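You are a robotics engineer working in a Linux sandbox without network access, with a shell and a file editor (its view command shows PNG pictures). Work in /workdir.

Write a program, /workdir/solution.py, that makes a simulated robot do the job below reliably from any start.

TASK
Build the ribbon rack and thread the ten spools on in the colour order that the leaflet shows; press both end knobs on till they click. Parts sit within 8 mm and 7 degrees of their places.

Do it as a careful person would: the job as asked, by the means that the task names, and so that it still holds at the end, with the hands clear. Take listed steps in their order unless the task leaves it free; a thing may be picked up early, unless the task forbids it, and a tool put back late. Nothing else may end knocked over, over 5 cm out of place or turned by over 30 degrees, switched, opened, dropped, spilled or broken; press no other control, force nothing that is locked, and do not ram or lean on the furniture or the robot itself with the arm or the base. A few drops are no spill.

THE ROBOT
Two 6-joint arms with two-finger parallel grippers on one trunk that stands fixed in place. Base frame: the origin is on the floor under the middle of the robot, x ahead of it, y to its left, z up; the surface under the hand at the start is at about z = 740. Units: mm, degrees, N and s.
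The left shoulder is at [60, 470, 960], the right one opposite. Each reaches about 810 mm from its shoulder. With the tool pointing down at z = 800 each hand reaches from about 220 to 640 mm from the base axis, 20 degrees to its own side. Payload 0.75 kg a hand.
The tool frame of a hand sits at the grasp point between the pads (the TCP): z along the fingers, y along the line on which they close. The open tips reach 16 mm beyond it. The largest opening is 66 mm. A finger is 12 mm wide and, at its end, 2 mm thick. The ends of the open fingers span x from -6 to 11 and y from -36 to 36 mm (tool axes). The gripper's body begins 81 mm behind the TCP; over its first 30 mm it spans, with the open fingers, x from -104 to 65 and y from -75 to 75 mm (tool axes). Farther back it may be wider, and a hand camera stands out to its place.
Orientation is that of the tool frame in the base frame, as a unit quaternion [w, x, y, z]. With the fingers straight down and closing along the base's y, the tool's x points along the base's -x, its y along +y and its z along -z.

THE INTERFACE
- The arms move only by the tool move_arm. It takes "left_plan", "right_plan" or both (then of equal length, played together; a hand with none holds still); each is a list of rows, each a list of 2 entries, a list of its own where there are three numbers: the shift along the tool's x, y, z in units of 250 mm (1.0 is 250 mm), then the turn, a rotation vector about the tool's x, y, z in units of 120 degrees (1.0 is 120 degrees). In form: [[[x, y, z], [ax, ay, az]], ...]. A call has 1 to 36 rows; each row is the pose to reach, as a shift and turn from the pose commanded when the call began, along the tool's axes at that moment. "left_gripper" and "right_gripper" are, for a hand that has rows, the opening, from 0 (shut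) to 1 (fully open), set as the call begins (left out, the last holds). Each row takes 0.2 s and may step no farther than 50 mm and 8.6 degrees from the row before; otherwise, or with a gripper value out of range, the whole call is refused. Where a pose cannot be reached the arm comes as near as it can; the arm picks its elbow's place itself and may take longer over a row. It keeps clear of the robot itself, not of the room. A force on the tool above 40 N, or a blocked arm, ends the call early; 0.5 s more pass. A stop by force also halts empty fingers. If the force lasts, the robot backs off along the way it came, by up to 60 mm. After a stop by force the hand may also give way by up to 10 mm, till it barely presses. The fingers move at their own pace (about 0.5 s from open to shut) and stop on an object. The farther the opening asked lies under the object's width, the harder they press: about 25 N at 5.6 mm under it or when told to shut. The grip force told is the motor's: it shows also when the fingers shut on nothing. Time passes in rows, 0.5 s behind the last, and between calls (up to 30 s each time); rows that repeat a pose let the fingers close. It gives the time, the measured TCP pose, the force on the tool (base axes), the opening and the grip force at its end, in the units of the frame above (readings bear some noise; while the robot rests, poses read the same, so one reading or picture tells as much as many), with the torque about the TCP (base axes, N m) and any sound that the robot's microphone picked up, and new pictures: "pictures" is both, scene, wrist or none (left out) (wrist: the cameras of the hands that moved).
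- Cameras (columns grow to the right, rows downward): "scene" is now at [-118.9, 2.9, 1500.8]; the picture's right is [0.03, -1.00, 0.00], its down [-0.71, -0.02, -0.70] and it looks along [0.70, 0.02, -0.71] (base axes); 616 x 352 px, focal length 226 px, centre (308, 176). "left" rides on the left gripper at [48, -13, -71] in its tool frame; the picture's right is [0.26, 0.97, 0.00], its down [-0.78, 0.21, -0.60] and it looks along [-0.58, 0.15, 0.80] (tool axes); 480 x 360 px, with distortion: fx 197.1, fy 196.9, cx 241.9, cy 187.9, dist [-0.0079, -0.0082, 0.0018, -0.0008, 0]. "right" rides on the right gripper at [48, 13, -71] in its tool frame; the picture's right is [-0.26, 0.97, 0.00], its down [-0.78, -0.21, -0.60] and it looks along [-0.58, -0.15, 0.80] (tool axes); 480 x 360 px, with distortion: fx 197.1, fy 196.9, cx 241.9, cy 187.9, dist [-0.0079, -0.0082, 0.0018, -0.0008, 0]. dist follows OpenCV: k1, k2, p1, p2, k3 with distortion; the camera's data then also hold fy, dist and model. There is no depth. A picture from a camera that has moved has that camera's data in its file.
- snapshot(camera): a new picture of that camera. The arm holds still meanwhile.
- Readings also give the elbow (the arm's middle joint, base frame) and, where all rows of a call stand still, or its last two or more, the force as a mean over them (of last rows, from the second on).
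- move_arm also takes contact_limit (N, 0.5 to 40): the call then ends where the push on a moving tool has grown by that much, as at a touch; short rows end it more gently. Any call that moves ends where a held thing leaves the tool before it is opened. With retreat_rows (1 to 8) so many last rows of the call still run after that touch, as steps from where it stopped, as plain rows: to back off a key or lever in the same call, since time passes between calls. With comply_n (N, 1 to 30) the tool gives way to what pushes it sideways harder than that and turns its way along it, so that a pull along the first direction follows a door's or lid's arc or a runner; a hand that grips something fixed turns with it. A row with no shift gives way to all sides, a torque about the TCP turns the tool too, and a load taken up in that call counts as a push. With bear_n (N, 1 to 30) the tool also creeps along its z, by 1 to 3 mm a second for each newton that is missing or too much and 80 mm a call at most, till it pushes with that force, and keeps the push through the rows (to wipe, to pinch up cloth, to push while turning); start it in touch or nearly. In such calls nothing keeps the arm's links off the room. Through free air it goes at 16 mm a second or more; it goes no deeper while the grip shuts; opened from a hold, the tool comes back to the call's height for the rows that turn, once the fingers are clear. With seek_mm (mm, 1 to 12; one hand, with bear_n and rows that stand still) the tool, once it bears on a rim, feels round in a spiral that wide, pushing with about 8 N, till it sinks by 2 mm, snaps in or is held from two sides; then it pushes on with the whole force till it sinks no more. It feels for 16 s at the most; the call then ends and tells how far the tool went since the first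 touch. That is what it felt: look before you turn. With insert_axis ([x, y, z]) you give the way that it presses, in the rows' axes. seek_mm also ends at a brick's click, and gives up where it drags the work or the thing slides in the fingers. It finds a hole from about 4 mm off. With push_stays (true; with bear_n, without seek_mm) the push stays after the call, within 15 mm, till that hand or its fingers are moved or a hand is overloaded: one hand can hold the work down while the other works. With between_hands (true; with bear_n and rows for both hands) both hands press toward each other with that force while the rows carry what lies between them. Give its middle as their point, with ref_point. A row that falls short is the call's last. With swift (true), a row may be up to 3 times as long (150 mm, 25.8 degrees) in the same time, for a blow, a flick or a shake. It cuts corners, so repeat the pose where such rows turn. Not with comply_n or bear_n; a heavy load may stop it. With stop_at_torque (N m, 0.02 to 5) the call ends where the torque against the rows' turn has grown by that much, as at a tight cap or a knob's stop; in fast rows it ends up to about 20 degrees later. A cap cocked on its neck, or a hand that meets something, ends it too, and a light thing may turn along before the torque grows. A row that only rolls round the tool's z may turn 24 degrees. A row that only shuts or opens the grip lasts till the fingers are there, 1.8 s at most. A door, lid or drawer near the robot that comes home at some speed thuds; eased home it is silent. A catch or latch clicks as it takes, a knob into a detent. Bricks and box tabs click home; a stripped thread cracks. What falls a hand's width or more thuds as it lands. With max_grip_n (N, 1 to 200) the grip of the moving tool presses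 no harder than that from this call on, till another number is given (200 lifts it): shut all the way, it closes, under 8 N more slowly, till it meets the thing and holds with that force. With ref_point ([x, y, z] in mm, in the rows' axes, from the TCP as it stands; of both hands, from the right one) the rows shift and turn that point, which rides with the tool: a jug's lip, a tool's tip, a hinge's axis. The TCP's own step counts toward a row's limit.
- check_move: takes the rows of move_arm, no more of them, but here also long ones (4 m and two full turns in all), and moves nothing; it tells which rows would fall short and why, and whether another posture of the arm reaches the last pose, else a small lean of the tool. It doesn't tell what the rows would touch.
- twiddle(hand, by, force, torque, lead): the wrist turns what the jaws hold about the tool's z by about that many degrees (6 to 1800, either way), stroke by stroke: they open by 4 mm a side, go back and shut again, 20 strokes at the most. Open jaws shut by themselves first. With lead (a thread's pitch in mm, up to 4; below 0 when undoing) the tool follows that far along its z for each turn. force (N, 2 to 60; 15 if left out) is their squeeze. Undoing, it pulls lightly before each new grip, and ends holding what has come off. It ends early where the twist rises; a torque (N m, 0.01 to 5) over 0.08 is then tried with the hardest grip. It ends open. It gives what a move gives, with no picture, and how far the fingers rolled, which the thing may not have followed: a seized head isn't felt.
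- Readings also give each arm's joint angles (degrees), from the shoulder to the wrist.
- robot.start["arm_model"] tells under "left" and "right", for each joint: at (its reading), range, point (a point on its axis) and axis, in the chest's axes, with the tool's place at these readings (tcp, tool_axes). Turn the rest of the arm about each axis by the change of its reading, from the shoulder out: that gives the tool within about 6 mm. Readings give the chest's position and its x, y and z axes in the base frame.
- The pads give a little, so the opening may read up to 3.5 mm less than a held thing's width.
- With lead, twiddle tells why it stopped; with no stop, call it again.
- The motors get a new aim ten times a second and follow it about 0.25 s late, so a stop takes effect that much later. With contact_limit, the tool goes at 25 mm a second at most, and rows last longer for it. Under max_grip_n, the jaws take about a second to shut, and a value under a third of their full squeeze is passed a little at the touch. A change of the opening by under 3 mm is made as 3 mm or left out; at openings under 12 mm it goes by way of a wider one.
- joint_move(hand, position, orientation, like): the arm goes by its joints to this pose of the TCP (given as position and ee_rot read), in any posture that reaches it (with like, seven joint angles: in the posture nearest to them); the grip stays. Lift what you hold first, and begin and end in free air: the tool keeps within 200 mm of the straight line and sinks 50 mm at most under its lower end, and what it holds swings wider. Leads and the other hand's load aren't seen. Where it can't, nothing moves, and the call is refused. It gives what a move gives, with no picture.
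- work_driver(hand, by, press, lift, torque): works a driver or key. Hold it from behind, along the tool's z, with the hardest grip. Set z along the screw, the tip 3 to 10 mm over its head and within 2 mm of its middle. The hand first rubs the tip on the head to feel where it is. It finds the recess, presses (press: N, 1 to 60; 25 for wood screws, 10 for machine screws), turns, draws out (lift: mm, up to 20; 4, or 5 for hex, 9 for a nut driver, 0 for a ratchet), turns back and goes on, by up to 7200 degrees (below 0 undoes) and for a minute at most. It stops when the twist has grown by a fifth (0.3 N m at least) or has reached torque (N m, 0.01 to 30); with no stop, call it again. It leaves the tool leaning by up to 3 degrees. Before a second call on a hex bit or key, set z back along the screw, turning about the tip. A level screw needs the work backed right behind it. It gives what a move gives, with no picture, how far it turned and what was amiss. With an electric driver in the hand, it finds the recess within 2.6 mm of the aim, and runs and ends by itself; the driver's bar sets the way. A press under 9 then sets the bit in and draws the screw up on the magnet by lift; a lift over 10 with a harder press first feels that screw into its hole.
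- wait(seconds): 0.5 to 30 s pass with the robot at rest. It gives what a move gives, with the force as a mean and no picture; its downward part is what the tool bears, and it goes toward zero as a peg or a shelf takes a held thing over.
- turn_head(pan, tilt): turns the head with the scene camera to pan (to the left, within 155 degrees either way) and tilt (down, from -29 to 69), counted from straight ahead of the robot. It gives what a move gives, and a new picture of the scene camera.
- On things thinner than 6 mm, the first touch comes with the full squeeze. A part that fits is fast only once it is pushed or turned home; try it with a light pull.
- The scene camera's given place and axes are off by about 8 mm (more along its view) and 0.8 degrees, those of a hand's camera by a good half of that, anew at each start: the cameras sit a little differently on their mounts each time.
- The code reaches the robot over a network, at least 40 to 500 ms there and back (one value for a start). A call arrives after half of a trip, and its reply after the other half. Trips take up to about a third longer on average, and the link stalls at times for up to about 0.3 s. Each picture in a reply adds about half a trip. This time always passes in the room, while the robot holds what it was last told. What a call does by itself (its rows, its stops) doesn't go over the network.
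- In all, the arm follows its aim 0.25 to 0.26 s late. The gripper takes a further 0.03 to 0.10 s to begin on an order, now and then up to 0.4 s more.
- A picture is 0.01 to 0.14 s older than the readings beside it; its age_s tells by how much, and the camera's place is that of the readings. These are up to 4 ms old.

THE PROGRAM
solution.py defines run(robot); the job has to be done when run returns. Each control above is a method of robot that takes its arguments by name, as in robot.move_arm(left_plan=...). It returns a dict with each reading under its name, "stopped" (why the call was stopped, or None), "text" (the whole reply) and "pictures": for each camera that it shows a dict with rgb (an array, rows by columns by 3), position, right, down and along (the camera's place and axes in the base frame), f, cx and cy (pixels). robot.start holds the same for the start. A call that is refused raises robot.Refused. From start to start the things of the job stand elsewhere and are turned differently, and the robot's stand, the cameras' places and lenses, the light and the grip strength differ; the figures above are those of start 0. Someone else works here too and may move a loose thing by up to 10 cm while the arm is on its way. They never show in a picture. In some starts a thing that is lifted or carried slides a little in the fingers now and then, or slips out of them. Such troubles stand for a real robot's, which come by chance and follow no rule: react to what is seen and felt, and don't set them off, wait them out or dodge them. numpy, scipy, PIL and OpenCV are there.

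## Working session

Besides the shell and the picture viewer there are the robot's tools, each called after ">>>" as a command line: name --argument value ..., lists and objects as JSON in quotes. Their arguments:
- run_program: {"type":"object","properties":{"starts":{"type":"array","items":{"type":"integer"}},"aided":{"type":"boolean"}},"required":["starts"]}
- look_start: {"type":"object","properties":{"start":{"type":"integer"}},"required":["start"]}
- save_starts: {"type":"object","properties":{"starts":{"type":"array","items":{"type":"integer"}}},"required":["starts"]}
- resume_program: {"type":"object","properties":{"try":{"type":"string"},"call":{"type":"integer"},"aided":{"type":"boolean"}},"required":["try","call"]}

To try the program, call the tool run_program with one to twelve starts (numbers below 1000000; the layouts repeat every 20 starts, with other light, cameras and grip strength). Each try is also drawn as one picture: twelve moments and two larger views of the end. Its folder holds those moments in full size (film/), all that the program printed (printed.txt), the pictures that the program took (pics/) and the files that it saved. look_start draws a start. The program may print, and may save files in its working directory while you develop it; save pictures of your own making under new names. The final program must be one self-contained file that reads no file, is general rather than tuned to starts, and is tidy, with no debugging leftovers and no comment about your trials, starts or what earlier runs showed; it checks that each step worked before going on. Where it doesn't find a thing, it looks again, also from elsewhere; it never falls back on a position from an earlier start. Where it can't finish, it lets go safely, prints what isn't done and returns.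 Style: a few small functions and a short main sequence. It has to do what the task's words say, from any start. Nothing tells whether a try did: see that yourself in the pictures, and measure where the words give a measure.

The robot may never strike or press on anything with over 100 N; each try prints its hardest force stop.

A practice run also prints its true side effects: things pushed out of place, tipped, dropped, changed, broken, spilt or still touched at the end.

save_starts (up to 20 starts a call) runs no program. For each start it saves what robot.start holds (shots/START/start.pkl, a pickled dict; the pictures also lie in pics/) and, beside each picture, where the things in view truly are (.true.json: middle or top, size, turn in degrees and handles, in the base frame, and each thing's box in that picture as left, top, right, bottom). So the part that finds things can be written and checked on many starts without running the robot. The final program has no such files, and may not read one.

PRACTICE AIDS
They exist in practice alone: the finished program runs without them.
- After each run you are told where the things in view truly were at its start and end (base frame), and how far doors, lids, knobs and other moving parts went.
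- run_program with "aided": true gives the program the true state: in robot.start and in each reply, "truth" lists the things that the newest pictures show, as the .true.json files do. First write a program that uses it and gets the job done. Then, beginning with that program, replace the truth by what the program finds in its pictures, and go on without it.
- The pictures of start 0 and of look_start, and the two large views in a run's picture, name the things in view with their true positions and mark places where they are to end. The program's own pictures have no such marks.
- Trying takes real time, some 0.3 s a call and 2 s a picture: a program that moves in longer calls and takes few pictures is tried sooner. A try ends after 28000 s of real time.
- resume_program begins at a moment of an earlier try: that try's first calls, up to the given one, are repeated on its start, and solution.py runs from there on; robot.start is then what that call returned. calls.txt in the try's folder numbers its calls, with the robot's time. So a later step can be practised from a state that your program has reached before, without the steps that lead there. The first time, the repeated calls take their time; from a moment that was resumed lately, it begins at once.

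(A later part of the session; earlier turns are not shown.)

```bash
cd /workdir && cat src/c_vision.py src/e_parts.py
```

```text
# ---------------------------------------------------------------- pictures

def tint(rgb):
    """Colours as log(red / green), log(blue / green) and log brightness."""
    level = np.log(rgb + 6)
    return np.stack([level[..., 0] - level[..., 1], level[..., 2] - level[..., 1], level.mean(-1)], -1)


def likeness(tints, paint):
    """How well tints suit a paint, from 0 to 1. Darkness counts less, since it may be shade."""
    off = (tints - PAINT_MEAN[paint]) / PAINT_SPREAD[paint]
    off[..., 2] *= np.where(off[..., 2] < 0, .6, 1)
    return np.exp(-(off ** 2).sum(-1) / 3)


def camera_pose(shot):
    T = np.eye(4)
    T[:3, :3] = Rotation.from_matrix(np.transpose([shot["right"], shot["down"], shot["along"]])).as_matrix()
    T[:3, 3] = shot["position"]
    return T


class Picture:
    """One picture with its lens and its colour cast."""
    STEP = 3

    def __init__(self, shot, camera):
        self.camera, self.rgb = camera, shot["rgb"].astype(np.float32)
        self.size = np.array(self.rgb.shape[1::-1])
        self.focal = np.array([shot["f"], shot.get("fy", shot["f"])])
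        self.centre = np.array([shot["cx"], shot["cy"]]) - .5
        self.dist = np.array(shot.get("dist", np.zeros(5)), float)
        self.pose, self.casts = camera.pose, camera.casts
        tints = self.coarse()[1].reshape(-1, 3)
        bright = tints[tints[:, 2] > np.median(tints[:, 2]) - .3]
        self.cast = np.median(self.casts, axis=0) if self.casts else np.median(bright, axis=0) - (.02, -.02, .25)

    def project(self, points):
        """The pixels of world points; those behind the camera fall outside the picture."""
        seen = (points - self.pose[:3, 3]) @ self.pose[:3, :3]
        x, y = np.moveaxis(np.clip(seen[..., :2] / np.maximum(seen[..., 2:], 1e-6), -2, 2), -1, 0)
        k1, k2, p1, p2, k3 = self.dist
        r = np.minimum(x * x + y * y, 3)
        radial = 1 + r * (k1 + r * (k2 + r * k3))
        return self.centre + self.focal * np.stack([x * radial + 2 * p1 * x * y + p2 * (r + 2 * x * x),
                                                    y * radial + 2 * p2 * x * y + p1 * (r + 2 * y * y)], -1)

    def inside(self, pixels, border=3):
        return ((pixels > border) & (pixels < self.size - 1 - border)).all(-1)

    def colours(self, pixels):
        if not pixels.size:
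            return np.zeros(pixels.shape[:2] + (3,))
        return cv2.remap(self.rgb, pixels.astype(np.float32), None, cv2.INTER_LINEAR,
                         borderMode=cv2.BORDER_REPLICATE)

    def coarse(self):
        """A thinned grid of pixels: their rays in the world and their tints."""
        pixels = np.stack(np.meshgrid(*[np.arange(1., n, self.STEP) for n in self.size]), -1)
        flat = cv2.undistortPoints(((pixels - self.centre) / self.focal).reshape(-1, 1, 2), np.eye(3), self.dist)
        rays = unit(np.c_[flat[:, 0], np.ones(len(flat))]) @ self.pose[:3, :3].T
        return rays, tint(cv2.blur(self.rgb, (self.STEP, self.STEP))[1::self.STEP, 1::self.STEP])

    def balance(self, bodies):
        """Takes the cast from the mat, where enough of it shows. Its hue is the same in all of a camera's pictures."""
        rays, tints = self.coarse()
        paint = render(bodies, self.pose[:3, 3], rays[::7])[1]
        mat = tints.reshape(-1, 3)[::7][paint == PAINT["mat"]]
        if len(mat) > 30:
            self.casts = self.camera.casts + [np.median(mat, axis=0) - PAINT_MEAN[PAINT["mat"]]]
            self.cast = np.r_[np.median(self.casts, axis=0)[:2], self.casts[-1][2]]


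class Evidence:
    """What a picture says for poses of one body: colours that nothing else explains, and outlines."""

    def __init__(self, picture, body, others):
        self.picture, self.body, picture.pose = picture, body, picture.camera.pose
        rays, tints = picture.coarse()
        tints = tints - picture.cast
        depth, paint, _ = (a.reshape(tints.shape[:2]) for a in render(others, picture.pose[:3, 3], rays))
        explained = np.where(paint == PAINT["any"], .3, likeness(tints, paint))
        self.depth, self.gain = depth, np.zeros((len(PAINTS),) + depth.shape)
        for own in np.unique(body.skin[2]):
            self.gain[own] = cv2.GaussianBlur(likeness(tints, own) - explained, (0, 0), .6)
        smooth = cv2.GaussianBlur(np.log(picture.rgb + 20), (0, 0), .8)
        slope = cv2.Sobel(smooth, -1, 1, 0) + 1j * cv2.Sobel(smooth, -1, 0, 1)
        grain = (slope ** 2).sum(-1) / ((abs(slope) ** 2).sum(-1) + .05)
        self.grain = cv2.GaussianBlur(grain.real, (0, 0), 1) + 1j * cv2.GaussianBlur(grain.imag, (0, 0), 1)

    def sample(self, points):
        """Pixels of points, their cells in the thinned grid, and whether they are in sight."""
        exact = self.picture.project(points)
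        pixels = np.clip(exact, 0, self.picture.size - 2)
        cells = tuple(np.moveaxis((pixels[..., ::-1] + .5) // Picture.STEP, -1, 0).astype(int))
        near = norm(points - self.picture.pose[:3, 3], axis=-1) < self.depth[cells] + 10
        return pixels, cells, near & self.picture.inside(exact)

    def colour(self, poses, every=1):
        """The gain in colour and the area in sight, both as shares of the area that faces the camera."""
        points, normals, paints = (column[::every] for column in self.body.skin)
        points = placed(poses, points)
        area = np.maximum(np.sum((self.picture.pose[:3, 3] - points) @ poses[:, :3, :3] * normals, -1), 0)
        area /= area.sum(-1, keepdims=True) + 1e-9
        _, cells, seen = self.sample(points)
        return (area * seen * self.gain[(paints,) + cells]).sum(-1), (area * seen).sum(-1)

    def outline(self, poses, every=1):
        """How well the picture's edges run along those of the body, from -1 to 1."""
        eye = placed(inv(poses[0]), self.picture.pose[None, :3, 3])[0]
        points, tangents = (np.vstack(a) for a in zip(*[shape.edges(eye) for shape in self.body.model]))
        some = np.linspace(0, len(points) - 1, 140 // every).astype(int)
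        pixels, _, seen = self.sample(placed(poses, points[some]))
        run = unit(self.picture.project(placed(poses, points[some] + tangents[some] / 10)) - pixels) @ (1, 1j)
        grain = self.grain[tuple(np.moveaxis(pixels[..., ::-1] + .5, -1, 0).astype(int))]
        return (-(grain * run.conj() ** 2).real * seen).mean(-1)


def merit(evidences, poses, every=1):
    """What several pictures say for each pose, by the part of the body that they show."""
    total, sight = 0, .7
    for evidence in evidences:
        gain, seen = evidence.colour(poses, every)
        total, sight = total + gain + evidence.outline(poses, every), sight + seen
    return total / sight


def climb(score, cov, count=200, rounds=9):
    """The step that scores best within a Gaussian doubt, by the cross-entropy method."""
    values, vectors = np.linalg.eigh(cov)
    scale = vectors * np.sqrt(np.maximum(values, 0))
    mean, shape = np.zeros(len(cov)), 1.5 * np.eye(len(cov))
    for _ in range(rounds):
        draws = RANDOM.multivariate_normal(mean, shape, count)
        best = draws[np.argsort(.002 * (draws ** 2).sum(1) - score(draws @ scale.T))[:count // 8]]
        mean, shape = best.mean(0), .8 * np.cov(best.T) + .2 * shape
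    return scale @ mean


# ---------------------------------------------------------------- fitting edges

class Edges:
    """The samples of model edges that a picture should show, and the picture's edge beside each."""
    CREASED, WEIGHTS = [PAINT["white"], PAINT["wood"]], (2, 2, .35)

    def __init__(self, picture, bodies, wanted):
        self.picture, self.wanted, eye = picture, wanted, picture.pose[:3, 3]
        found = []
        for k, body in enumerate(wanted):
            T = body.pose
            points, tangents = (np.vstack(a) for a in zip(*[s.edges((eye - T[:3, 3]) @ T[:3, :3]) for s in body.shapes]))
            found.append((np.full(len(points), k), points, placed(T, points), tangents @ T[:3, :3].T))
        owner, local, points, tangents = (np.concatenate(column) for column in zip(*found))
        rays = unit(points - eye)
        across = np.cross(rays, tangents)
        keep = picture.inside(picture.project(points), 5) & (norm(across, axis=1) > .12)
        owner, local, points, rays, across = owner[keep], local[keep], points[keep], rays[keep], unit(across[keep])
        beside = unit(rays + np.array([-1.4, -.15, .15, 1.4])[:, None, None] * across / picture.focal[0])
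        reach, paint, face = (a.reshape(4, -1) for a in render(bodies, eye, beside.reshape(-1, 3)))
        keep = (reach[1:3].max(0) > norm(points - eye, axis=1) - .6) & (paint != PAINT["hand"]).all(0)
        hands = [body for body in bodies if body.shapes[0].paint == PAINT["hand"]]
        for side in (-6, 6):
            keep &= np.isinf(render(hands, eye, unit(rays + side * across / picture.focal[0]))[0])
        keep &= (paint[0] == paint[1]) & (paint[2] == paint[3])
        contrast = norm((PAINT_MEAN[paint[0]] - PAINT_MEAN[paint[3]]) * self.WEIGHTS, axis=1) > .15
        keep &= np.where(paint[0] == paint[3], (face[0] != face[3]) & np.isin(paint[0], self.CREASED),
                         contrast | (paint[0] * paint[3] == PAINT["any"]))
        self.outward = np.sign(np.minimum(reach[3, keep], 1e4) - np.minimum(reach[0, keep], 1e4)) * (paint[0] != paint[3])[keep]
        self.owner, self.local, self.paints = owner[keep], local[keep], paint[::3, keep, None]
        self.pixels = picture.project(points[keep])
        self.tolerance = np.maximum(.5 * picture.focal[0] / norm(points[keep] - eye, axis=1), 1)
        run = unit(picture.project(points[keep] + np.cross(across[keep], rays[keep]) / 10) - self.pixels)
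        self.normals = run[:, ::-1] * (-1, 1)

    def match(self, reach):
        """Looks up to `reach` pixels to each side of each sample for an edge between the right colours."""
        offsets = np.arange(-21, 22) / 2
        line = self.pixels[:, None] + offsets[:, None] * self.normals[:, None]
        run = self.normals[:, None, ::-1] * (1, -1)
        rgb = np.mean([self.picture.colours(line + k * run) for k in (-.8, 0, .8)], axis=0)
        tints, offsets = tint(rgb) - self.picture.cast, offsets[4:-4]
        steep = norm(rgb[:, 6:-2] - rgb[:, 2:-6], axis=2)
        before, after = self.paints
        change = tints[:, 8:] - tints[:, :-8]
        due = unit((PAINT_MEAN[after] - PAINT_MEAN[before]) * self.WEIGHTS)
        known = (before != after) & (before * after != 0)
        fit = np.where(known, np.maximum((unit(change * self.WEIGHTS) * due).sum(2), 0), 1)
        fit *= np.tanh(norm(change * (2, 2, 1), axis=2) / .4) * np.exp(-.5 * (offsets / reach[:, None]) ** 2)
        fit *= (.25 + likeness(tints[:, :-8], before)) * (.25 + likeness(tints[:, 8:], after))
        peaks = (steep[:, 1:-1] >= steep[:, :-2]) & (steep[:, 1:-1] > np.maximum(steep[:, 2:], 6))
        fit = fit[:, 1:-1] * peaks * (abs(offsets[1:-1]) <= reach[:, None])
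        rows, best = np.arange(len(fit)), fit.argmax(1)
        left, top, right = (steep[rows, best + k] for k in range(3))
        shift = offsets[best + 1] + np.clip(.25 * (left - right) / np.minimum(left - 2 * top + right, -1e-6), -1, 1)
        self.found = self.pixels + shift[:, None] * self.normals
        self.weights = np.where(fit[rows, best] > .08, np.minimum(fit[rows, best], 1), 0)

    def linear(self, k, body):
        """For one body's samples: which they are, their pixels per world twist, and how far off each lies."""
        own = np.flatnonzero(self.owner == k)
        points = placed(body.pose, self.local[own])
        pixels = self.picture.project(points + np.vstack([np.zeros(3), .01 * np.eye(3)])[:, None])
        slope = 100 * ((pixels[1:] - pixels[0]) * self.normals[own]).sum(-1).T
        return own, np.c_[slope, np.cross(points, slope)], ((self.found[own] - pixels[0]) * self.normals[own]).sum(1)


class Fit:
    """One update of the filter by one picture. `agreement` tells for each body how many of its edge
    samples were due in the picture and which share of them was found."""

    def __init__(self, belief, picture):
        self.belief, self.picture, self.before = belief, picture, belief.save()
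        self.state = self.result = np.zeros(len(belief.cov))
        self.cov, self.searched = belief.cov.copy(), False
        self.agreement, self.colour, self.present, self.absent = {}, {}, set(), set()

    def move(self, state):
        self.belief.restore(self.before)
        self.belief.correct(state)
        self.state, self.picture.pose = state, self.picture.camera.pose

    def doubt(self, body):
        """How many pixels the body may lie from where it is drawn."""
        points = placed(body.pose, body.skin[0][::5])
        points = points[self.picture.inside(self.picture.project(points), -20)]
        J = self.belief.jacobian(body) - self.belief.jacobian(self.picture.camera)
        moves = np.dstack([np.zeros((len(points), 1, 1)) + np.eye(3), np.cross(points[:, None], np.eye(3))])
        mm = np.sqrt(np.einsum("nij,jk,nik->n", moves, J @ self.cov @ J.T, moves))
        pixels = mm / norm(points - self.picture.pose[:3, 3], axis=1) * self.picture.focal[0]
        return np.median(pixels) if len(points) else 0

    def search(self, body):
        """Brings a body near its place in the picture, from wherever the doubt allows."""
        others = [other for other in self.belief.bodies() if not other.rides_on(body)]
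        evidence = Evidence(self.picture, body, others)
        J = self.belief.relative(body, self.picture.camera)
        cov = J @ self.cov @ J.T
        step = climb(lambda steps: merit([evidence], body.pose @ stepped(steps)), cov)
        self.move(self.state + self.cov @ J.T @ solve(cov + 1e-6 * np.eye(6), step))

    def solve(self, edges, scale, ignored=()):
        """One Gauss-Newton step toward the matched edges."""
        prior = self.belief.cov
        information, pull = np.zeros_like(prior), np.zeros(len(prior))
        camera = self.belief.jacobian(self.picture.camera)
        for k, body in enumerate(edges.wanted):
            own, rows, miss = edges.linear(k, body)
            weights = edges.weights[own] / (1 + (miss / scale[own]) ** 2) ** 1.5
            if body not in ignored:
                found = (weights > 0) & (abs(miss) < edges.tolerance[own])
                self.agreement[body] = len(own), found.sum() / max(len(own), 1)
            if len(own) > 5 and body not in ignored:
                weights *= 4 / (1 + weights.sum() / 50)
                J = self.belief.jacobian(body) - camera
                swell = weights * edges.outward[own]  # blur may widen or narrow the whole outline
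                weighted = rows.T * weights - np.outer(rows.T @ swell, swell) / (swell @ edges.outward[own] + 10)
                information += J.T @ weighted @ rows @ J
                pull += J.T @ weighted @ miss
        cov = solve(np.eye(len(prior)) + prior @ information, prior)
        self.cov = (cov + cov.T) / 2
        self.move(self.cov @ (pull + information @ self.state))

    def refine(self, wanted):
        """Fits some bodies by their edges. Those that the picture doesn't bear out are left as they were."""
        doubts = np.clip([2.5 * self.doubt(body) for body in wanted], 3, 8)
        for share in (1, .6, .3):
            edges = Edges(self.picture, self.belief.bodies(), wanted)
            reach = np.maximum(share * doubts, 2)[edges.owner]
            edges.match(reach)
            for sharpness in (2, 3, 4):
                self.solve(edges, reach / sharpness)
        self.solve(edges, reach / 3, [body for body in wanted if self.agreement[body][1] < .4])

    def run(self, kit, parts):
        """Works out the update and leaves the belief as it was."""
        self.searched = self.doubt(kit) > 4
        if self.searched:
            self.search(kit)
            self.picture.balance(self.belief.bodies())
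            self.refine([kit, parts[0]])
        self.picture.balance(self.belief.bodies())
        for part in parts:
            if self.doubt(part) > 5:
                self.search(part)
        self.refine([kit] + parts)
        self.judge()
        self.result = self.state
        self.move(0 * self.state)
        return self

    def apply(self):
        self.move(self.result)
        self.belief.cov = self.cov
        return self

    def tally(self, part):
        """How many samples were due, and how many were found, on a part and on all that rides on it."""
        return sum(np.array([count, count * share]) for body, (count, share) in self.agreement.items() if body.rides_on(part))

    def judge(self):
        """Sorts the bodies that should show clearly into those that are there and those that are not."""
        bodies = self.belief.bodies()
        rays, tints = self.picture.coarse()
        _, paint, face = render(bodies, self.picture.pose[:3, 3], rays)
        alike = likeness(tints.reshape(-1, 3) - self.picture.cast, paint)
        for body, (count, share) in self.agreement.items():
            cells = (face // 100 == bodies.index(body)) & (paint != PAINT["any"])
            if count >= 15 and cells.sum() >= 10:
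                self.colour[body] = colour = alike[cells].mean()
                if share >= .4 and colour > .35:
                    self.present.add(body)
                elif share < .3 or colour < .25:
                    self.absent.add(body)


# ---------------------------------------------------------------- parts and their grips

DOWN = turned(Y, 180)
HALF_TURNS = pose(turn=180 * np.array([0 * X, Z, X, Y]))
ROLLS = turned(Y, np.arange(0, 360, 15))
TIP = FINGER[0][0]


class Part(Frame):
    """A body with its ways to look the same, to lie on a flat top and to be gripped.
    A part whose place is not known has no shapes."""

    def __init__(self, name, parent, local, shapes, symmetries=(), rests=(0 * X,), grips=()):
        super().__init__(name, parent, local, shapes)
        self.corners = np.vstack([shape.corners for shape in shapes])
        size = np.ptp(self.corners, axis=0)
        self.skin = skin(shapes, np.sqrt(size @ np.roll(size, 1) / 130))
        self.model, self.symmetries, self.rests = shapes, np.array(symmetries), rests
        self.grips, self.widths, self.costs = (np.array([grip[k] for grip in grips]) for k in range(3))

    def correct(self, step):
        """A round part is never turned about its own axis, since no picture can tell that turn."""
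        super().correct(step * (1, 1, 1, 1, len(self.symmetries) < len(ROLLS), 1))

    def middle(self):
        return placed(self.pose, self.skin[0]).mean(0)


def grip(place, heading, pitch, depth):
    """A tool pose from above, turned by `heading`, pitched about the line on which the fingers close,
    with the tips `depth` beyond a place."""
    return pose(place, heading * Z) @ DOWN @ turned(Y, pitch) @ pose((depth - TIP) * Z)


def drum_grips(y, width, headings, depths, lean=75):
    return [(grip(y * Y, heading, pitch, depth), width, (pitch / lean) ** 2 + (max(depths) - depth) / 10)
            for heading in headings for pitch in range(-lean, lean + 1, 15) for depth in depths]


def make_upright(kit):
    grips = [(grip((0, 0, 72), 0, pitch, 14), 42, (pitch / 40) ** 2) for pitch in range(-50, 51, 10)]
    return Part("upright", kit, pose(UPRIGHT_HOME), upright_shapes(), HALF_TURNS[:2], grips=grips)


def make_tie(kit):
    faces = [(grip((x, 0, z), 0, pitch, 0), 7.6, (pitch / 70) ** 2 + abs(x) / 50 + (z + 4) / 30)
             for x in (-28, -12, -6, 0, 6, 12, 28) for z in (-4, 5) for pitch in range(-60, 61, 10)]
    edges = [(turned(X, 90) @ grip(x * X, 0, pitch, depth), 32, 2.5 - depth / 4 + (pitch / 40) ** 2)
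             for x in (-30, 0, 30) for depth in (0, 2) for pitch in range(-45, 46, 15)]
    return Part("tie bar", kit, pose(TIE_HOME), tie_shapes(), HALF_TURNS, [0 * X, 90 * X], faces + edges)


def make_knob(kit, side):
    sides = [side for y in (0, -3) for side in drum_grips(y, KNOB_WIDTH, (90, -90), (2, 4))]
    ends = [(grip(0 * X, heading, 0, depth), 2 * KNOB_HALF, .5 - depth / 20) for heading in (0, 180) for depth in (3, 7)]
    rests = [0 * X, 90 * X, -90 * X]
    return Part(side + " knob", kit, pose(KNOB_HOMES[side]), knob_shapes(), ROLLS, rests, sides + ends)


def make_spool(kit, colour):
    symmetries = np.concatenate([ROLLS, HALF_TURNS[1] @ ROLLS])
    faces = [(grip(10 * Z, 0, 0, 4), SPOOL_WIDTH, 1)]
    return Part(colour + " spool", kit, pose((*SPOOL_HOMES[colour], 23.4)), spool_shapes(colour), symmetries,
                [0 * X, 90 * X], drum_grips(0, 47, (90,), (3, 7, 13)) + faces)


class Rod(Part):
    """A rod with the spools and the knob that are meant for it. Its `hole` is the line along which it slides."""

    def __init__(self, kit, side, upright):
        grips = drum_grips(-42, 11, (-90,), (7, 11), 30)  # from here the hand's camera sees both ends
        super().__init__(side + " rod", kit, pose(ROD_HOMES[side]), rod_shapes(), ROLLS, [2.2 * X], grips)
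        self.hole = Frame(side + " hole", upright, pose((HOLES[side], 0, HOLE_HEIGHT), ROD_DROOP * X))
        self.spools, self.knob = [make_spool(kit, colour) for colour in COLOUR_ORDER[side]], make_knob(kit, side)

    def sticking_out(self):
        """How far the head is from the upright."""
        return self.local[1, 3] - UPRIGHT_HALF

    def along(self, y):
        return (self.pose @ (0, y, 0, 1))[:3]


@functools.cache
def hand_points(opening):
    """Points all over the hand, closer together on the fingers."""
    shapes = hand_shapes(opening)
    pitches = [24] * 4 + [6, 14] * 2
    return np.vstack([points for shape, pitch in zip(shapes, pitches)
                      for points in (shape.corners, skin([shape], pitch)[0])])


def clearance(bodies, poses, points, far=25):
    """For each pose: how near points that ride on it come to the bodies, up to `far`."""
    world = placed(poses, points).reshape(-1, 3)
    nearest = np.full(len(poses), float(far))
    for body in bodies:
        T = body.pose
        corners = placed(T, np.vstack([shape.corners for shape in body.shapes]))
        near = np.flatnonzero(world[:, 2] < corners[:, 2].max() + far)
        near = near[(abs(world[near, :2] - (corners.max(0) + corners.min(0))[:2] / 2)
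                     < np.ptp(corners, axis=0)[:2] / 2 + far).all(1)]
        local = (world[near] - T[:3, 3]) @ T[:3, :3]
        for shape in body.shapes:
            close = ((local > shape.corners.min(0) - far) & (local < shape.corners.max(0) + far)).all(1)
            np.minimum.at(nearest, near[close] // len(points), shape.distance(local[close]))
    return nearest


def crowding(room):
    """The cost of passing something at this distance."""
    return np.where(room < .3, np.inf, 3 * np.maximum(1 - room / 9, 0) ** 2 + .3 * (1 - room / 25))
```

```bash
cd /workdir && cat src/f_bench.py src/g_handling.py
```

```text
# ---------------------------------------------------------------- the bench

FLAT = spread((1, 1, .02), (.02, .02, .4))  # the doubt about a thing that may have slid a little
SLIP = spread((4, .15, 4), (.3, 4, .3))  # the same about a thing that slid between the fingers
HOVER = 70
PARKED = np.array([0, -15, 105, 0, 85, 0.])
OVERVIEW = [(-100, -270, 0), (60, -250, 0), (-130, -60, 0), (-100, 150, 0), (60, 120, 0)]


def back(mm):
    return pose(-mm * Z)


def best(cost):
    if not np.isfinite(cost).any():
        raise Failure("no hand reaches there")
    return np.unravel_index(cost.argmin(), cost.shape) if cost.ndim > 1 else cost.argmin()


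class Bench:
    """The robot, the kit and what is known about them."""

    def __init__(self, robot):
        self.robot, self.belief, self.pictures, self.pushed, self.done = robot, Belief(), [], False, set()
        self.head = self.belief.add(Camera("head camera", None), spread(0, 0))
        self.arms = [Arm(robot, side, self.belief) for side in ("left", "right")]
        self.left, self.right = self.arms
        self.left.other, self.right.other = self.right, self.left
        self.kit = Part("kit", None, pose((0, 0, TABLE_HEIGHT + MAT_THICKNESS)), kit_shapes() + base_shapes())
        self.belief.add(self.kit, spread(0, 0)).shapes = kit_shapes()
        self.base = Part("base", self.kit, np.eye(4), base_shapes())
        self.room = Frame("room", self.kit, shapes=room_shapes())
        self.upright, self.tie = make_upright(self.kit), make_tie(self.kit)
        self.rods = [Rod(self.kit, side, self.upright) for side in HOLES]
        self.parts = [self.base, self.upright, self.tie]
        self.parts += [part for rod in self.rods for part in (rod, rod.knob, *rod.spools)]
        for part in self.parts:
            self.belief.add(part, spread(1, (1, .01, 1)))
        for rod in self.rods:
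            self.belief.add(rod.hole, spread((.15, 0, .2), (.4, 0, .6)))
        self.belief.loosen(self.base, FLAT, keep=0)
        self.upright.shapes = self.tie.shapes = ()

    def at(self, *place):
        """A point of the kit's frame in the world."""
        return (self.kit.pose @ (*place, 1))[:3]

    # Seeing

    def jumps(self, camera):
        """The parts that may have moved at a stroke: each with how far and along which axes,
        and with the share of its edges under which that is to be suspected."""
        held = [(arm.held, SLIP, arm.tool.pose, .72) for arm in self.arms
                if arm.held and not (arm.held in self.rods and camera is arm.camera)]
        return held + [(self.base, 4 * FLAT, self.base.pose @ pose(-60 * Y), .72 if self.pushed else .35)]

    def observe(self, shot, camera):
        """Updates the belief from a picture. Where a part fits it badly, a jump of that part is tried."""
        picture, parts = Picture(shot, camera), [part for part in self.parts if part.shapes]
        fit = Fit(self.belief, picture).run(self.kit, parts)
        if fit.searched:
            fits = [fit] + [Fit(self.belief, picture).run(self.kit, parts) for _ in range(3)]
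            fit = max(fits, key=lambda fit: fit.tally(self.kit)[1])
        for part, doubt, axes, suspect in self.jumps(camera):
            due, found = fit.tally(part)
            if due >= 12 and found < suspect * due:
                before = self.belief.cov.copy()
                self.belief.loosen(part, doubt, axes=axes)
                trial = Fit(self.belief, picture).run(self.kit, parts)
                now_due, now_found = trial.tally(part)
                if now_found > max(found + 4, max(found / due + .15, .55) * now_due):
                    fit = trial
                else:
                    self.belief.cov = before
        fit.apply()
        self.pushed &= self.base not in fit.present
        if self.kit in fit.present:
            camera.casts, from_kit = picture.casts, inv(self.kit.pose)
            picture.camera = Camera(camera.name, self.kit, from_kit @ picture.pose)
            picture.hands = [Frame("hand", self.kit, from_kit @ arm.tool.pose, arm.tool.shapes) for arm in self.arms]
            self.pictures = self.pictures[-4:] + [picture]
        return fit

    def look(self, arm):
        if not arm.shot:
            arm.send([arm.command], look=True)
        shot, arm.shot = arm.shot, None
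        if arm.held:
            self.belief.loosen(arm.held, SLIP / 12, axes=arm.tool.pose)
        return self.observe(shot, arm.camera)

    def find_kit(self):
        """Finds the mat with its base in a picture of the head's camera."""
        shot = self.robot.turn_head(pan=0, tilt=55)["pictures"]["scene"]
        self.belief.put(self.head, camera_pose(shot), spread((7, 7, 12), .8))
        evidence = Evidence(Picture(shot, self.head), self.kit, [arm.tool for arm in self.arms])
        grid = np.array(list(itertools.product(range(350, 750, 20), range(-200, 500, 20), [self.kit.pose[2, 3]])))
        poses = np.concatenate([pose(grid, yaw * Z) for yaw in (-12, 0, 12)])
        self.belief.put(self.kit, poses[evidence.colour(poses)[0].argmax()], spread((10, 10, 2), (.2, .2, 5)))
        return self.observe(shot, self.head)

    def view(self, arm, target, distance, unlike, room=20, subject=None):
        """Takes a picture of a point from about this far, along a line unlike some others, which it adds to them."""
        sight = unit(arm.camera.local[:3, :3] @ (0, -.25, 1))
        turns = np.array(list(itertools.product(range(0, 360, 20), range(-60, 51, 10), range(-40, 41, 20), (1, 1.35, 1.8))))
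        poses = turned(Z, turns[:, 0]) @ turned(Y, 180 + turns[:, 1]) @ turned(X, turns[:, 2])
        poses = pose(target) @ poses @ pose(-arm.camera.local[:3, 3] - distance * turns[:, 3:] * sight)
        lines, angles = poses[:, :3, :3] @ sight, arm.angles_for(poses)
        cost = (angle(lines, -Z) / 45) ** 2 + 2 * np.log(turns[:, 3]) + norm(angles - arm.angles, axis=1) / 250
        cost += sum(2 * np.exp(-(angle(lines, line) / 30) ** 2) for line in unlike)
        cost += 2 * (render(self.obstacles(arm, [subject]), target, -lines)[0] < distance)
        few = np.argsort(cost + strain(angles))[:500]
        k = few[best(cost[few] + self.cost(arm, poses[few], OPEN, margin=room))]
        unlike.append(lines[k])
        self.travel(arm, angles[k], opening=None if arm.held else OPEN, look=True)
        return self.look(arm)

    def nearer(self, point):
        """The arm that is better placed to look at a point."""
        return min(self.arms, key=lambda arm: norm(arm.origin[:3, 3] - point) + 150 * bool(arm.held))

    def scan(self, spots):
        """Takes pictures of some points from well above whatever may stand there."""
        lines = []
        for spot in spots:
            arm = self.nearer(spot)
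            self.park(arm.other)
            self.view(arm, spot, 300, lines, room=90)

    def sees(self, part, arm):
        """Whether a part shows where it is believed to be, in one of two close views."""
        lines = []
        return any(part in self.view(arm, part.middle(), 170, lines, subject=part).present for _ in range(2))

    def locate(self, part, middle, radius):
        """The likeliest pose of a part that lies near a point, and what the latest pictures say for it."""
        others = [body for body in [self.kit] + self.parts if body.shapes and not body.rides_on(part)]
        evidences = [Evidence(picture, part, others + picture.hands) for picture in self.pictures]
        places = middle + RANDOM.uniform(-radius, radius, (4000 + 100 * radius, 3))
        kit = placed(inv(self.kit.pose), places)
        places[:, 2] = self.at(0, 0, 0)[2] - MAT_THICKNESS * ~within(kit, MAT)
        places[:, 2] += BASE_TOP * (self.base in others) * within(placed(inv(self.base.pose), places), BASE)
        poses = []
        for rest in part.rests:
            lift = -placed(pose(turn=rest), part.corners)[:, 2].min()
            poses.append(pose(places + lift * Z, np.outer(RANDOM.uniform(0, 360, len(places)), Z)) @ pose(turn=rest))
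        poses = np.concatenate(poses)
        for count, every, jitter in ((4000, 23, 4), (600, 7, 2.5), (150, 3, 1.5), (150, 1, 1), (150, 1, .5)):
            poses = poses[np.argsort(-merit(evidences, poses, every))[:count]]
            steps = RANDOM.normal(size=(3, count, 6)) * spread(jitter, (jitter / 5, jitter / 5, jitter))
            shaken = pose(poses[:, :3, 3] + steps[..., :3], steps[..., 3:]) @ pose(-poses[:, :3, 3]) @ poses
            poses = np.concatenate([poses, *shaken])
        merits = merit(evidences, poses)
        return poses[merits.argmax()], merits.max()

    def lose(self, part):
        """Notes that a part is no longer where it was."""
        part.shapes, self.pictures = (), []

    def examine(self, part, T):
        """Takes a closer look at a part that seems to lie at T, to tell how it lies. Tells whether it is there."""
        part.shapes = part.model
        self.belief.put(part, T, spread(3, 3))
        arm, lines = self.nearer(part.middle()), [-Z]
        self.park(arm.other)
        if len(part.rests) > 1:
            for _ in range(3):
                self.view(arm, part.middle(), 180, lines, 30, part)
            self.belief.put(part, self.locate(part, part.pose[:3, 3], 15)[0], spread(2, 3))
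        return self.sees(part, arm)

    def find(self, part):
        """Looks for a lost part around where it was, then all over the mat.
        A part of the rack that is found nowhere else is taken to be in the rack after all."""
        parent, local, middle = part.parent, part.local, np.r_[part.middle()[:2], self.at(0, 0, 10)[2]]
        self.belief.attach(part, self.kit)
        everywhere = [self.at(*spot) for spot in OVERVIEW]
        for spots, radius in (([] if self.pictures else [middle] * 2, 170), ([middle] * 3, 170), (everywhere, 450)):
            self.scan(spots)
            T, score = self.locate(part, middle, radius) if self.pictures else (None, 0)
            if score > .2 and self.examine(part, T):
                self.done.discard(part.name)
                return
            part.shapes = ()
        part.parent, part.shapes = parent, () if parent is self.kit else part.model
        self.belief.put(part, parent.pose @ local, spread((.3, 3, .3), .3))
        raise Failure(f"the {part.name} is nowhere to be seen")

    def confirm(self, part):
        """Makes sure of where a part is. Tells whether that took no further move."""
        arm = next((arm for arm in self.arms if arm.shot), self.nearer(part.middle()))
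        if part in self.look(arm).present:
            return True
        if part.parent is self.kit:
            self.belief.loosen(part, 4 * FLAT, axes=pose(part.middle()))
        else:
            self.belief.loosen(part, spread(12 * Y, 0))
        if part in self.look(arm).present:
            return True
        if not self.sees(part, arm):
            self.lose(part)
            raise Failure(f"the {part.name} is not where it should be")
        return False

    def touched(self):
        """Allows for the rack having been pushed a little."""
        self.pushed = True
        self.belief.loosen(self.base, FLAT, axes=self.base.pose @ pose(-60 * Y))
        self.belief.loosen(self.kit, FLAT / 4)
        if self.upright.parent is self.base:
            self.belief.loosen(self.upright, spread(0, .3 * X))
        if self.tie.parent is self.upright:
            self.belief.loosen(self.tie, spread((.3, 1.5, .5), (1, .3, 1.5)))

    # Moving

    def obstacles(self, arm, ignore=()):
        bodies = [body for body in self.belief.bodies() if body not in (arm.tool, arm.held, *ignore)]
        return [self.room] + bodies + [arm.other.forearm()] * (arm.other.tool in bodies)

    def cost(self, arm, poses, opening=None, ignore=(), margin=0):
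        """How bad each tool pose is for the joints and for the hand's room; infinite where it can't be."""
        cost = strain(arm.angles_for(poses))
        good = np.isfinite(cost)
        points = hand_points(round(arm.opening if opening is None else opening))
        cost[good] += crowding(clearance(self.obstacles(arm, ignore), poses[good], points, 25 + margin) - margin)
        return cost

    def travel(self, arm, goal, **options):
        """Moves to a posture by the joints, over whatever is in the way."""
        points = hand_points(round(max(arm.opening, options.get("opening") or 0)))
        if arm.held:
            points = np.vstack([points, placed(arm.held.local, arm.held.skin[0])])
        start, up = arm.angles, np.array([0, -1, 0, 0, 0, 0])
        routes = [[start + first * up, goal + last * up, goal]
                  for first, last in itertools.product((0, 6, 14, 28), repeat=2)]
        routes += [[np.r_[start[0], PARKED[1:3], start[3:]], np.r_[goal[0], PARKED[1:3], goal[3:]], goal + 10 * up, goal]]
        costs = []
        for route in routes:
            path = arm.glide(route, 20)
            room = clearance(self.obstacles(arm), arm.pose_at(path), points)
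            wanted, needed = (np.minimum(room[0] + rate * norm((path - start) * LEVERS, axis=1),
                                         room[-1] + rate * norm((path - goal) * LEVERS, axis=1)) for rate in (.3, .07))
            costs.append(len(path) + 8 * np.maximum(np.minimum(wanted, 20) - room, 0).max()
                         + 1e4 * (room < np.minimum(needed - 1, 4)).any())
            if costs[-1] == len(path) and len(costs) == 1:
                break
        if min(costs) > 1e4:
            raise Failure("no free way")
        if not arm.follow(arm.glide(routes[np.argmin(costs)]), **options):
            raise Failure("the arm was stopped on its way")

    def back_off(self, arm):
        """Takes a hand out of a tight place by the freest of a few straight moves."""
        ways = [back(HOVER), inv(arm.tool.pose) @ pose(HOVER * Z) @ arm.tool.pose]
        paths = [between(arm.tool.pose, arm.tool.pose @ way, 7) for way in ways]
        rooms = [clearance(self.obstacles(arm), path, hand_points(round(arm.opening))).sum()
                 - 100 * np.isinf(strain(arm.angles_for(path))).sum() for path in paths]
        if min(rooms) < 7 * 25:
            arm.follow(arm.angles_for(paths[np.argmax(rooms)]), free=False)

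    def park(self, arm):
        if abs(arm.angles - PARKED).max() > 3:
            self.travel(arm, PARKED)

    def slide(self, arm, T, pace=15, **options):
        """Moves the tool straight to a pose through free air."""
        if not arm.follow(arm.line(T, pace), **options):
            raise Failure("the arm was stopped on its way")


# ---------------------------------------------------------------- picking and handing over

HANDOVER = 4  # what a handover costs beside a poor posture or a tight fit
SPARE = 16  # how much wider than a part the fingers are before they shut on it


def leaning_cost(tools):
    return (angle(tools[..., :3, 2], -Z) / 70) ** 4


def askew(stances):
    """The cost of each stance of a part for leaning away from the first one."""
    return 150 * (1 - abs(stances[:, :3, 1] @ stances[0, :3, 1]))


def grip_costs(bench, arm, part, goals, spare, ignore):
    """The cost of each grip (columns) in each stance of a part (rows), over some goals.
    A goal is a pose in all its stances. At the last goal the hand also has to come or go."""
    tools = [stances[:, None] @ part.grips for stances in goals]
    cost = leaning_cost(tools[-1]) + askew(goals[-1])[:, None]
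    for T, weight in [(T, 1 / len(tools)) for T in tools] + [(tools[-1] @ back(mm), .3) for mm in (HOVER / 2, HOVER)]:
        cost[cost > 8] = np.inf
        for width in np.unique(part.widths):
            good = np.isfinite(cost) & (part.widths == width)
            cost[good] += weight * bench.cost(arm, T[good], min(width + spare, OPEN), ignore)
    return cost


def placing_costs(bench, arm, part, goals):
    """What each grip costs for bringing a part to some goals."""
    cost = grip_costs(bench, arm, part, goals, 10, [part, arm.other.tool]).min(0) if goals else np.inf
    return part.costs + np.minimum(cost, 3 * HANDOVER)


def second_grips(part, hold, width, costs):
    """The cost of each stance and grip while another hand has the part by `hold`."""
    cost = np.tile(np.where(costs < costs.min() + 3, costs, np.inf), (len(part.symmetries), 1))
    holds = part.symmetries[:, None] @ part.grips
    cost[angle(holds[..., :3, 2], hold[:3, 2]) < 60] = np.inf
    first = [Frame("hand", None, hold, hand_shapes(round(opening))) for opening in (width, width + 10)]
    for mm, own in itertools.product((0, 20), np.unique(part.widths)):
        good = np.isfinite(cost) & (part.widths == own)
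        for opening, hand in ((min(own + SPARE, OPEN), first[0]), (own, first[1])):
            cost[good] += crowding(clearance([hand], holds[good] @ back(mm), hand_points(round(opening))) - 4) / 2
    return cost


def choose(bench, part, goals, spare):
    """The hand, its pose on the part and the part's width there that best suit picking and placing."""
    placing = {arm: placing_costs(bench, arm, part, goals) for arm in bench.arms}
    options, stances = [], part.pose @ part.symmetries
    for arm in bench.arms:
        take = grip_costs(bench, arm, part, [pose(40 * Z) @ stances, stances], spare, [arm.other.tool])
        holds = part.symmetries[take.argmin(0)] @ part.grips
        options += zip(take.min(0) + placing[arm], take.min(0) + part.costs, itertools.repeat(arm), holds, part.widths)
    totals, takes = np.transpose([option[:2] for option in options])
    for k in np.argsort(takes)[:16]:
        arm, hold, width = options[k][2:]
        if takes[k] + HANDOVER + placing[arm.other].min() < totals.min():
            totals[k] = min(totals[k], takes[k] + HANDOVER + second_grips(part, hold, width, placing[arm.other]).min())
    return options[best(totals)][2:]


def inspect(bench, arm, part, hover):
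    """Takes the open hand to a pose near a part, and makes sure of the part from there."""
    bench.travel(arm, arm.angles_for(part.pose @ hover), opening=OPEN, look=True)
    if not bench.confirm(part):
        bench.travel(arm, arm.angles_for(part.pose @ hover))


def shut_on(bench, arm, part, hold, width, spare=SPARE):
    """Shuts the fingers on a part, coming from the place above its grip."""
    bench.slide(arm, part.pose @ hold @ back(22), opening=width + spare, look=True)
    bench.look(arm)
    bench.slide(arm, part.pose @ hold @ back(4), 10)
    arm.settle(2)
    bench.slide(arm, part.pose @ hold, 5)
    arm.settle(1.3)
    arm.send([arm.command] * 3, opening=0)
    if not arm.holds(width):
        arm.send([arm.command] * 3, opening=width + spare)
        bench.belief.loosen(part, spread(3, 5))
        part.costs = part.costs + RANDOM.uniform(0, 1, len(part.costs))  # so that other grips get their turn
        raise Failure(f"the fingers missed the {part.name}")
    arm.width = width


def grasp(bench, arm, part, *grip):
    shut_on(bench, arm, part, *grip)
    bench.belief.attach(part, arm.tool)
    bench.belief.loosen(part, spread((.7, 1, .7), (.8, .7, .8)), axes=arm.tool.pose)
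    arm.held = part


def let_go(bench, arm, hover=HOVER):
    """Opens the fingers and draws the hand back."""
    arm.held = None
    arm.send([arm.command] * 2, opening=arm.width + 14)
    bench.slide(arm, arm.tool.pose @ back(hover), look=True)


def witness(bench, arm):
    """Lets the other hand look at the held part from the side, where a slip shows best."""
    bench.belief.loosen(arm.held, SLIP, axes=arm.tool.pose)
    edgewise = (arm.tool.pose @ ROLLS[::2])[:, :3, 0]
    bench.view(arm.other, arm.held.middle(), 210, list(edgewise), 35, arm.held)
    bench.park(arm.other)


def watch(bench, arm):
    """Looks at the held part. A hand's own camera hardly tells the tilt of a rod, so a doubtful one is witnessed."""
    due, found = bench.look(arm).tally(arm.held)
    if arm.held in bench.rods and found <= .55 * due:
        witness(bench, arm)


def pick(bench, part, goals):
    for arm in bench.arms:
        if arm.held:
            put_down(bench, arm)
    try:
        spare = SPARE
        arm, hold, width = choose(bench, part, goals, spare)
    except Failure:
        spare = SPARE / 2
        arm, hold, width = choose(bench, part, goals, spare)
    bench.park(arm.other)
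    inspect(bench, arm, part, hold @ back(HOVER))
    grasp(bench, arm, part, hold, width, spare)
    bench.slide(arm, pose(45 * Z) @ arm.tool.pose, 10, look=True)
    watch(bench, arm)
    return arm


def meeting(bench, giver, holds, costs):
    """The pose of the held part at which the other hand best takes it, and which of some holds it uses."""
    taker, part = giver.other, giver.held
    places = np.array(list(itertools.product((300, 370, 440), (-60, 0, 60), (900, 950))))
    poses = pose(np.resize(places, (5400, 3)), Rotation.random(5400, random_state=0).as_rotvec(degrees=True))
    tools = {giver: poses @ inv(part.local) + 0 * holds[:, None], taker: poses @ holds[:, None]}
    stations = [(arm, T @ back(mm)) for arm, T in tools.items() for mm in (0, HOVER)]
    cost = costs[:, None] + sum(strain(arm.angles_for(T)) + leaning_cost(T) / 8 for arm, T in stations) / 2
    few = np.unravel_index(np.argsort(cost, axis=None)[:200], cost.shape)
    k = best(cost[few] + sum(bench.cost(arm, T[few], OPEN, [part, arm.other.tool], 10) for arm, T in stations))
    return poses[few[1][k]], few[0][k]


def hand_over(bench, giver, goals):
    """Passes the held part to the other hand, by the grip that is best for bringing it to some goals."""
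    taker, part = giver.other, giver.held
    placing = placing_costs(bench, taker, part, goals)
    if goals and placing.min() >= 3 * HANDOVER:  # only the giver can place it, so it has to come back
        first = placing_costs(bench, giver, part, goals)
        placing = part.costs / 3 + [second_grips(part, *grip, first).min() for grip in zip(part.grips, part.widths)]
    cost = second_grips(part, inv(part.local), giver.width, placing)
    stances, grips = np.unravel_index(np.argsort(cost, axis=None)[:12], cost.shape)
    holds = part.symmetries[stances] @ part.grips[grips]
    T, k = meeting(bench, giver, holds, cost[stances, grips])
    bench.park(taker)
    bench.travel(giver, giver.angles_for(tool_for(giver, T)), look=True)
    bench.look(giver)
    bench.travel(taker, taker.angles_for(part.pose @ holds[k] @ back(HOVER)), opening=OPEN, look=True)
    bench.look(taker)
    grasp(bench, taker, part, holds[k], part.widths[grips[k]])
    let_go(bench, giver)
    bench.belief.loosen(part, SLIP / 3, axes=taker.tool.pose)
    bench.park(giver)
    bench.look(taker)
    return taker


def tool_for(arm, T):
    """Where the tool has to be for its part to be at T."""
    return T @ inv(arm.held.local)


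def stance_costs(bench, arm, goals):
    """What it costs to bring the held part to some goals, in each of their stances."""
    tools = [tool_for(arm, stances) for stances in goals]
    cost = sum(bench.cost(arm, T, arm.width + 7, [arm.other.tool]) for T in tools) / len(tools)
    cost += .3 * bench.cost(arm, tools[-1] @ back(HOVER), arm.width + 10, [arm.other.tool])
    return cost + leaning_cost(tools[-1]) + askew(goals[-1])


def bring(bench, part, goals):
    """Brings a part to the first of some goals, in a hand that can take it on through the others."""
    arm = next((arm for arm in bench.arms if arm.held is part), None) or pick(bench, part, goals)
    cost = stance_costs(bench, arm, goals)
    for _ in range(2):
        if cost.min() > HANDOVER and cost.min() > HANDOVER + placing_costs(bench, arm.other, part, goals).min():
            arm = hand_over(bench, arm, goals)
            cost = stance_costs(bench, arm, goals)
    bench.park(arm.other)
    bench.travel(arm, arm.angles_for(tool_for(arm, goals[0][best(cost)])), look=True)
    watch(bench, arm)
    return arm


def put_down(bench, arm):
    """Lays the held part on a free spot of the mat."""
    part = arm.held
    stances = np.concatenate([pose(turn=rest) @ part.symmetries for rest in part.rests])
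    stances = stances[np.argsort(leaning_cost(tool_for(arm, stances)))[:4]]
    corners = placed(stances, part.corners)
    stances = pose(-np.c_[corners.mean(1)[:, :2], corners[..., 2].min(1)]) @ stances
    count = 1000
    drops = RANDOM.choice((3, 8, 14), count)
    spots = np.transpose([RANDOM.uniform(low + 30, high - 30, count) for low, high in MAT] + [drops])
    poses = bench.kit.pose @ pose(spots, np.outer(RANDOM.uniform(0, 360, count), Z)) @ np.resize(stances, (count, 4, 4))
    tools = tool_for(arm, poses)
    obstacles = bench.obstacles(arm, [bench.kit])[1:] + [Frame("rails", bench.kit, shapes=bench.kit.shapes[1:])]
    cost = drops / 3 + leaning_cost(tools) + bench.cost(arm, tools, arm.width + 14)
    cost += 2 * crowding(clearance(obstacles, pose(np.outer(2 - drops, Z)) @ poses, part.skin[0]))
    T = tools[best(cost)]
    bench.travel(arm, arm.angles_for(pose(40 * Z) @ T))
    bench.slide(arm, pose(-2 * Z) @ T, 8)
    bench.belief.attach(part, bench.kit)
    bench.belief.loosen(part, spread(3, 4))
    let_go(bench, arm)
```

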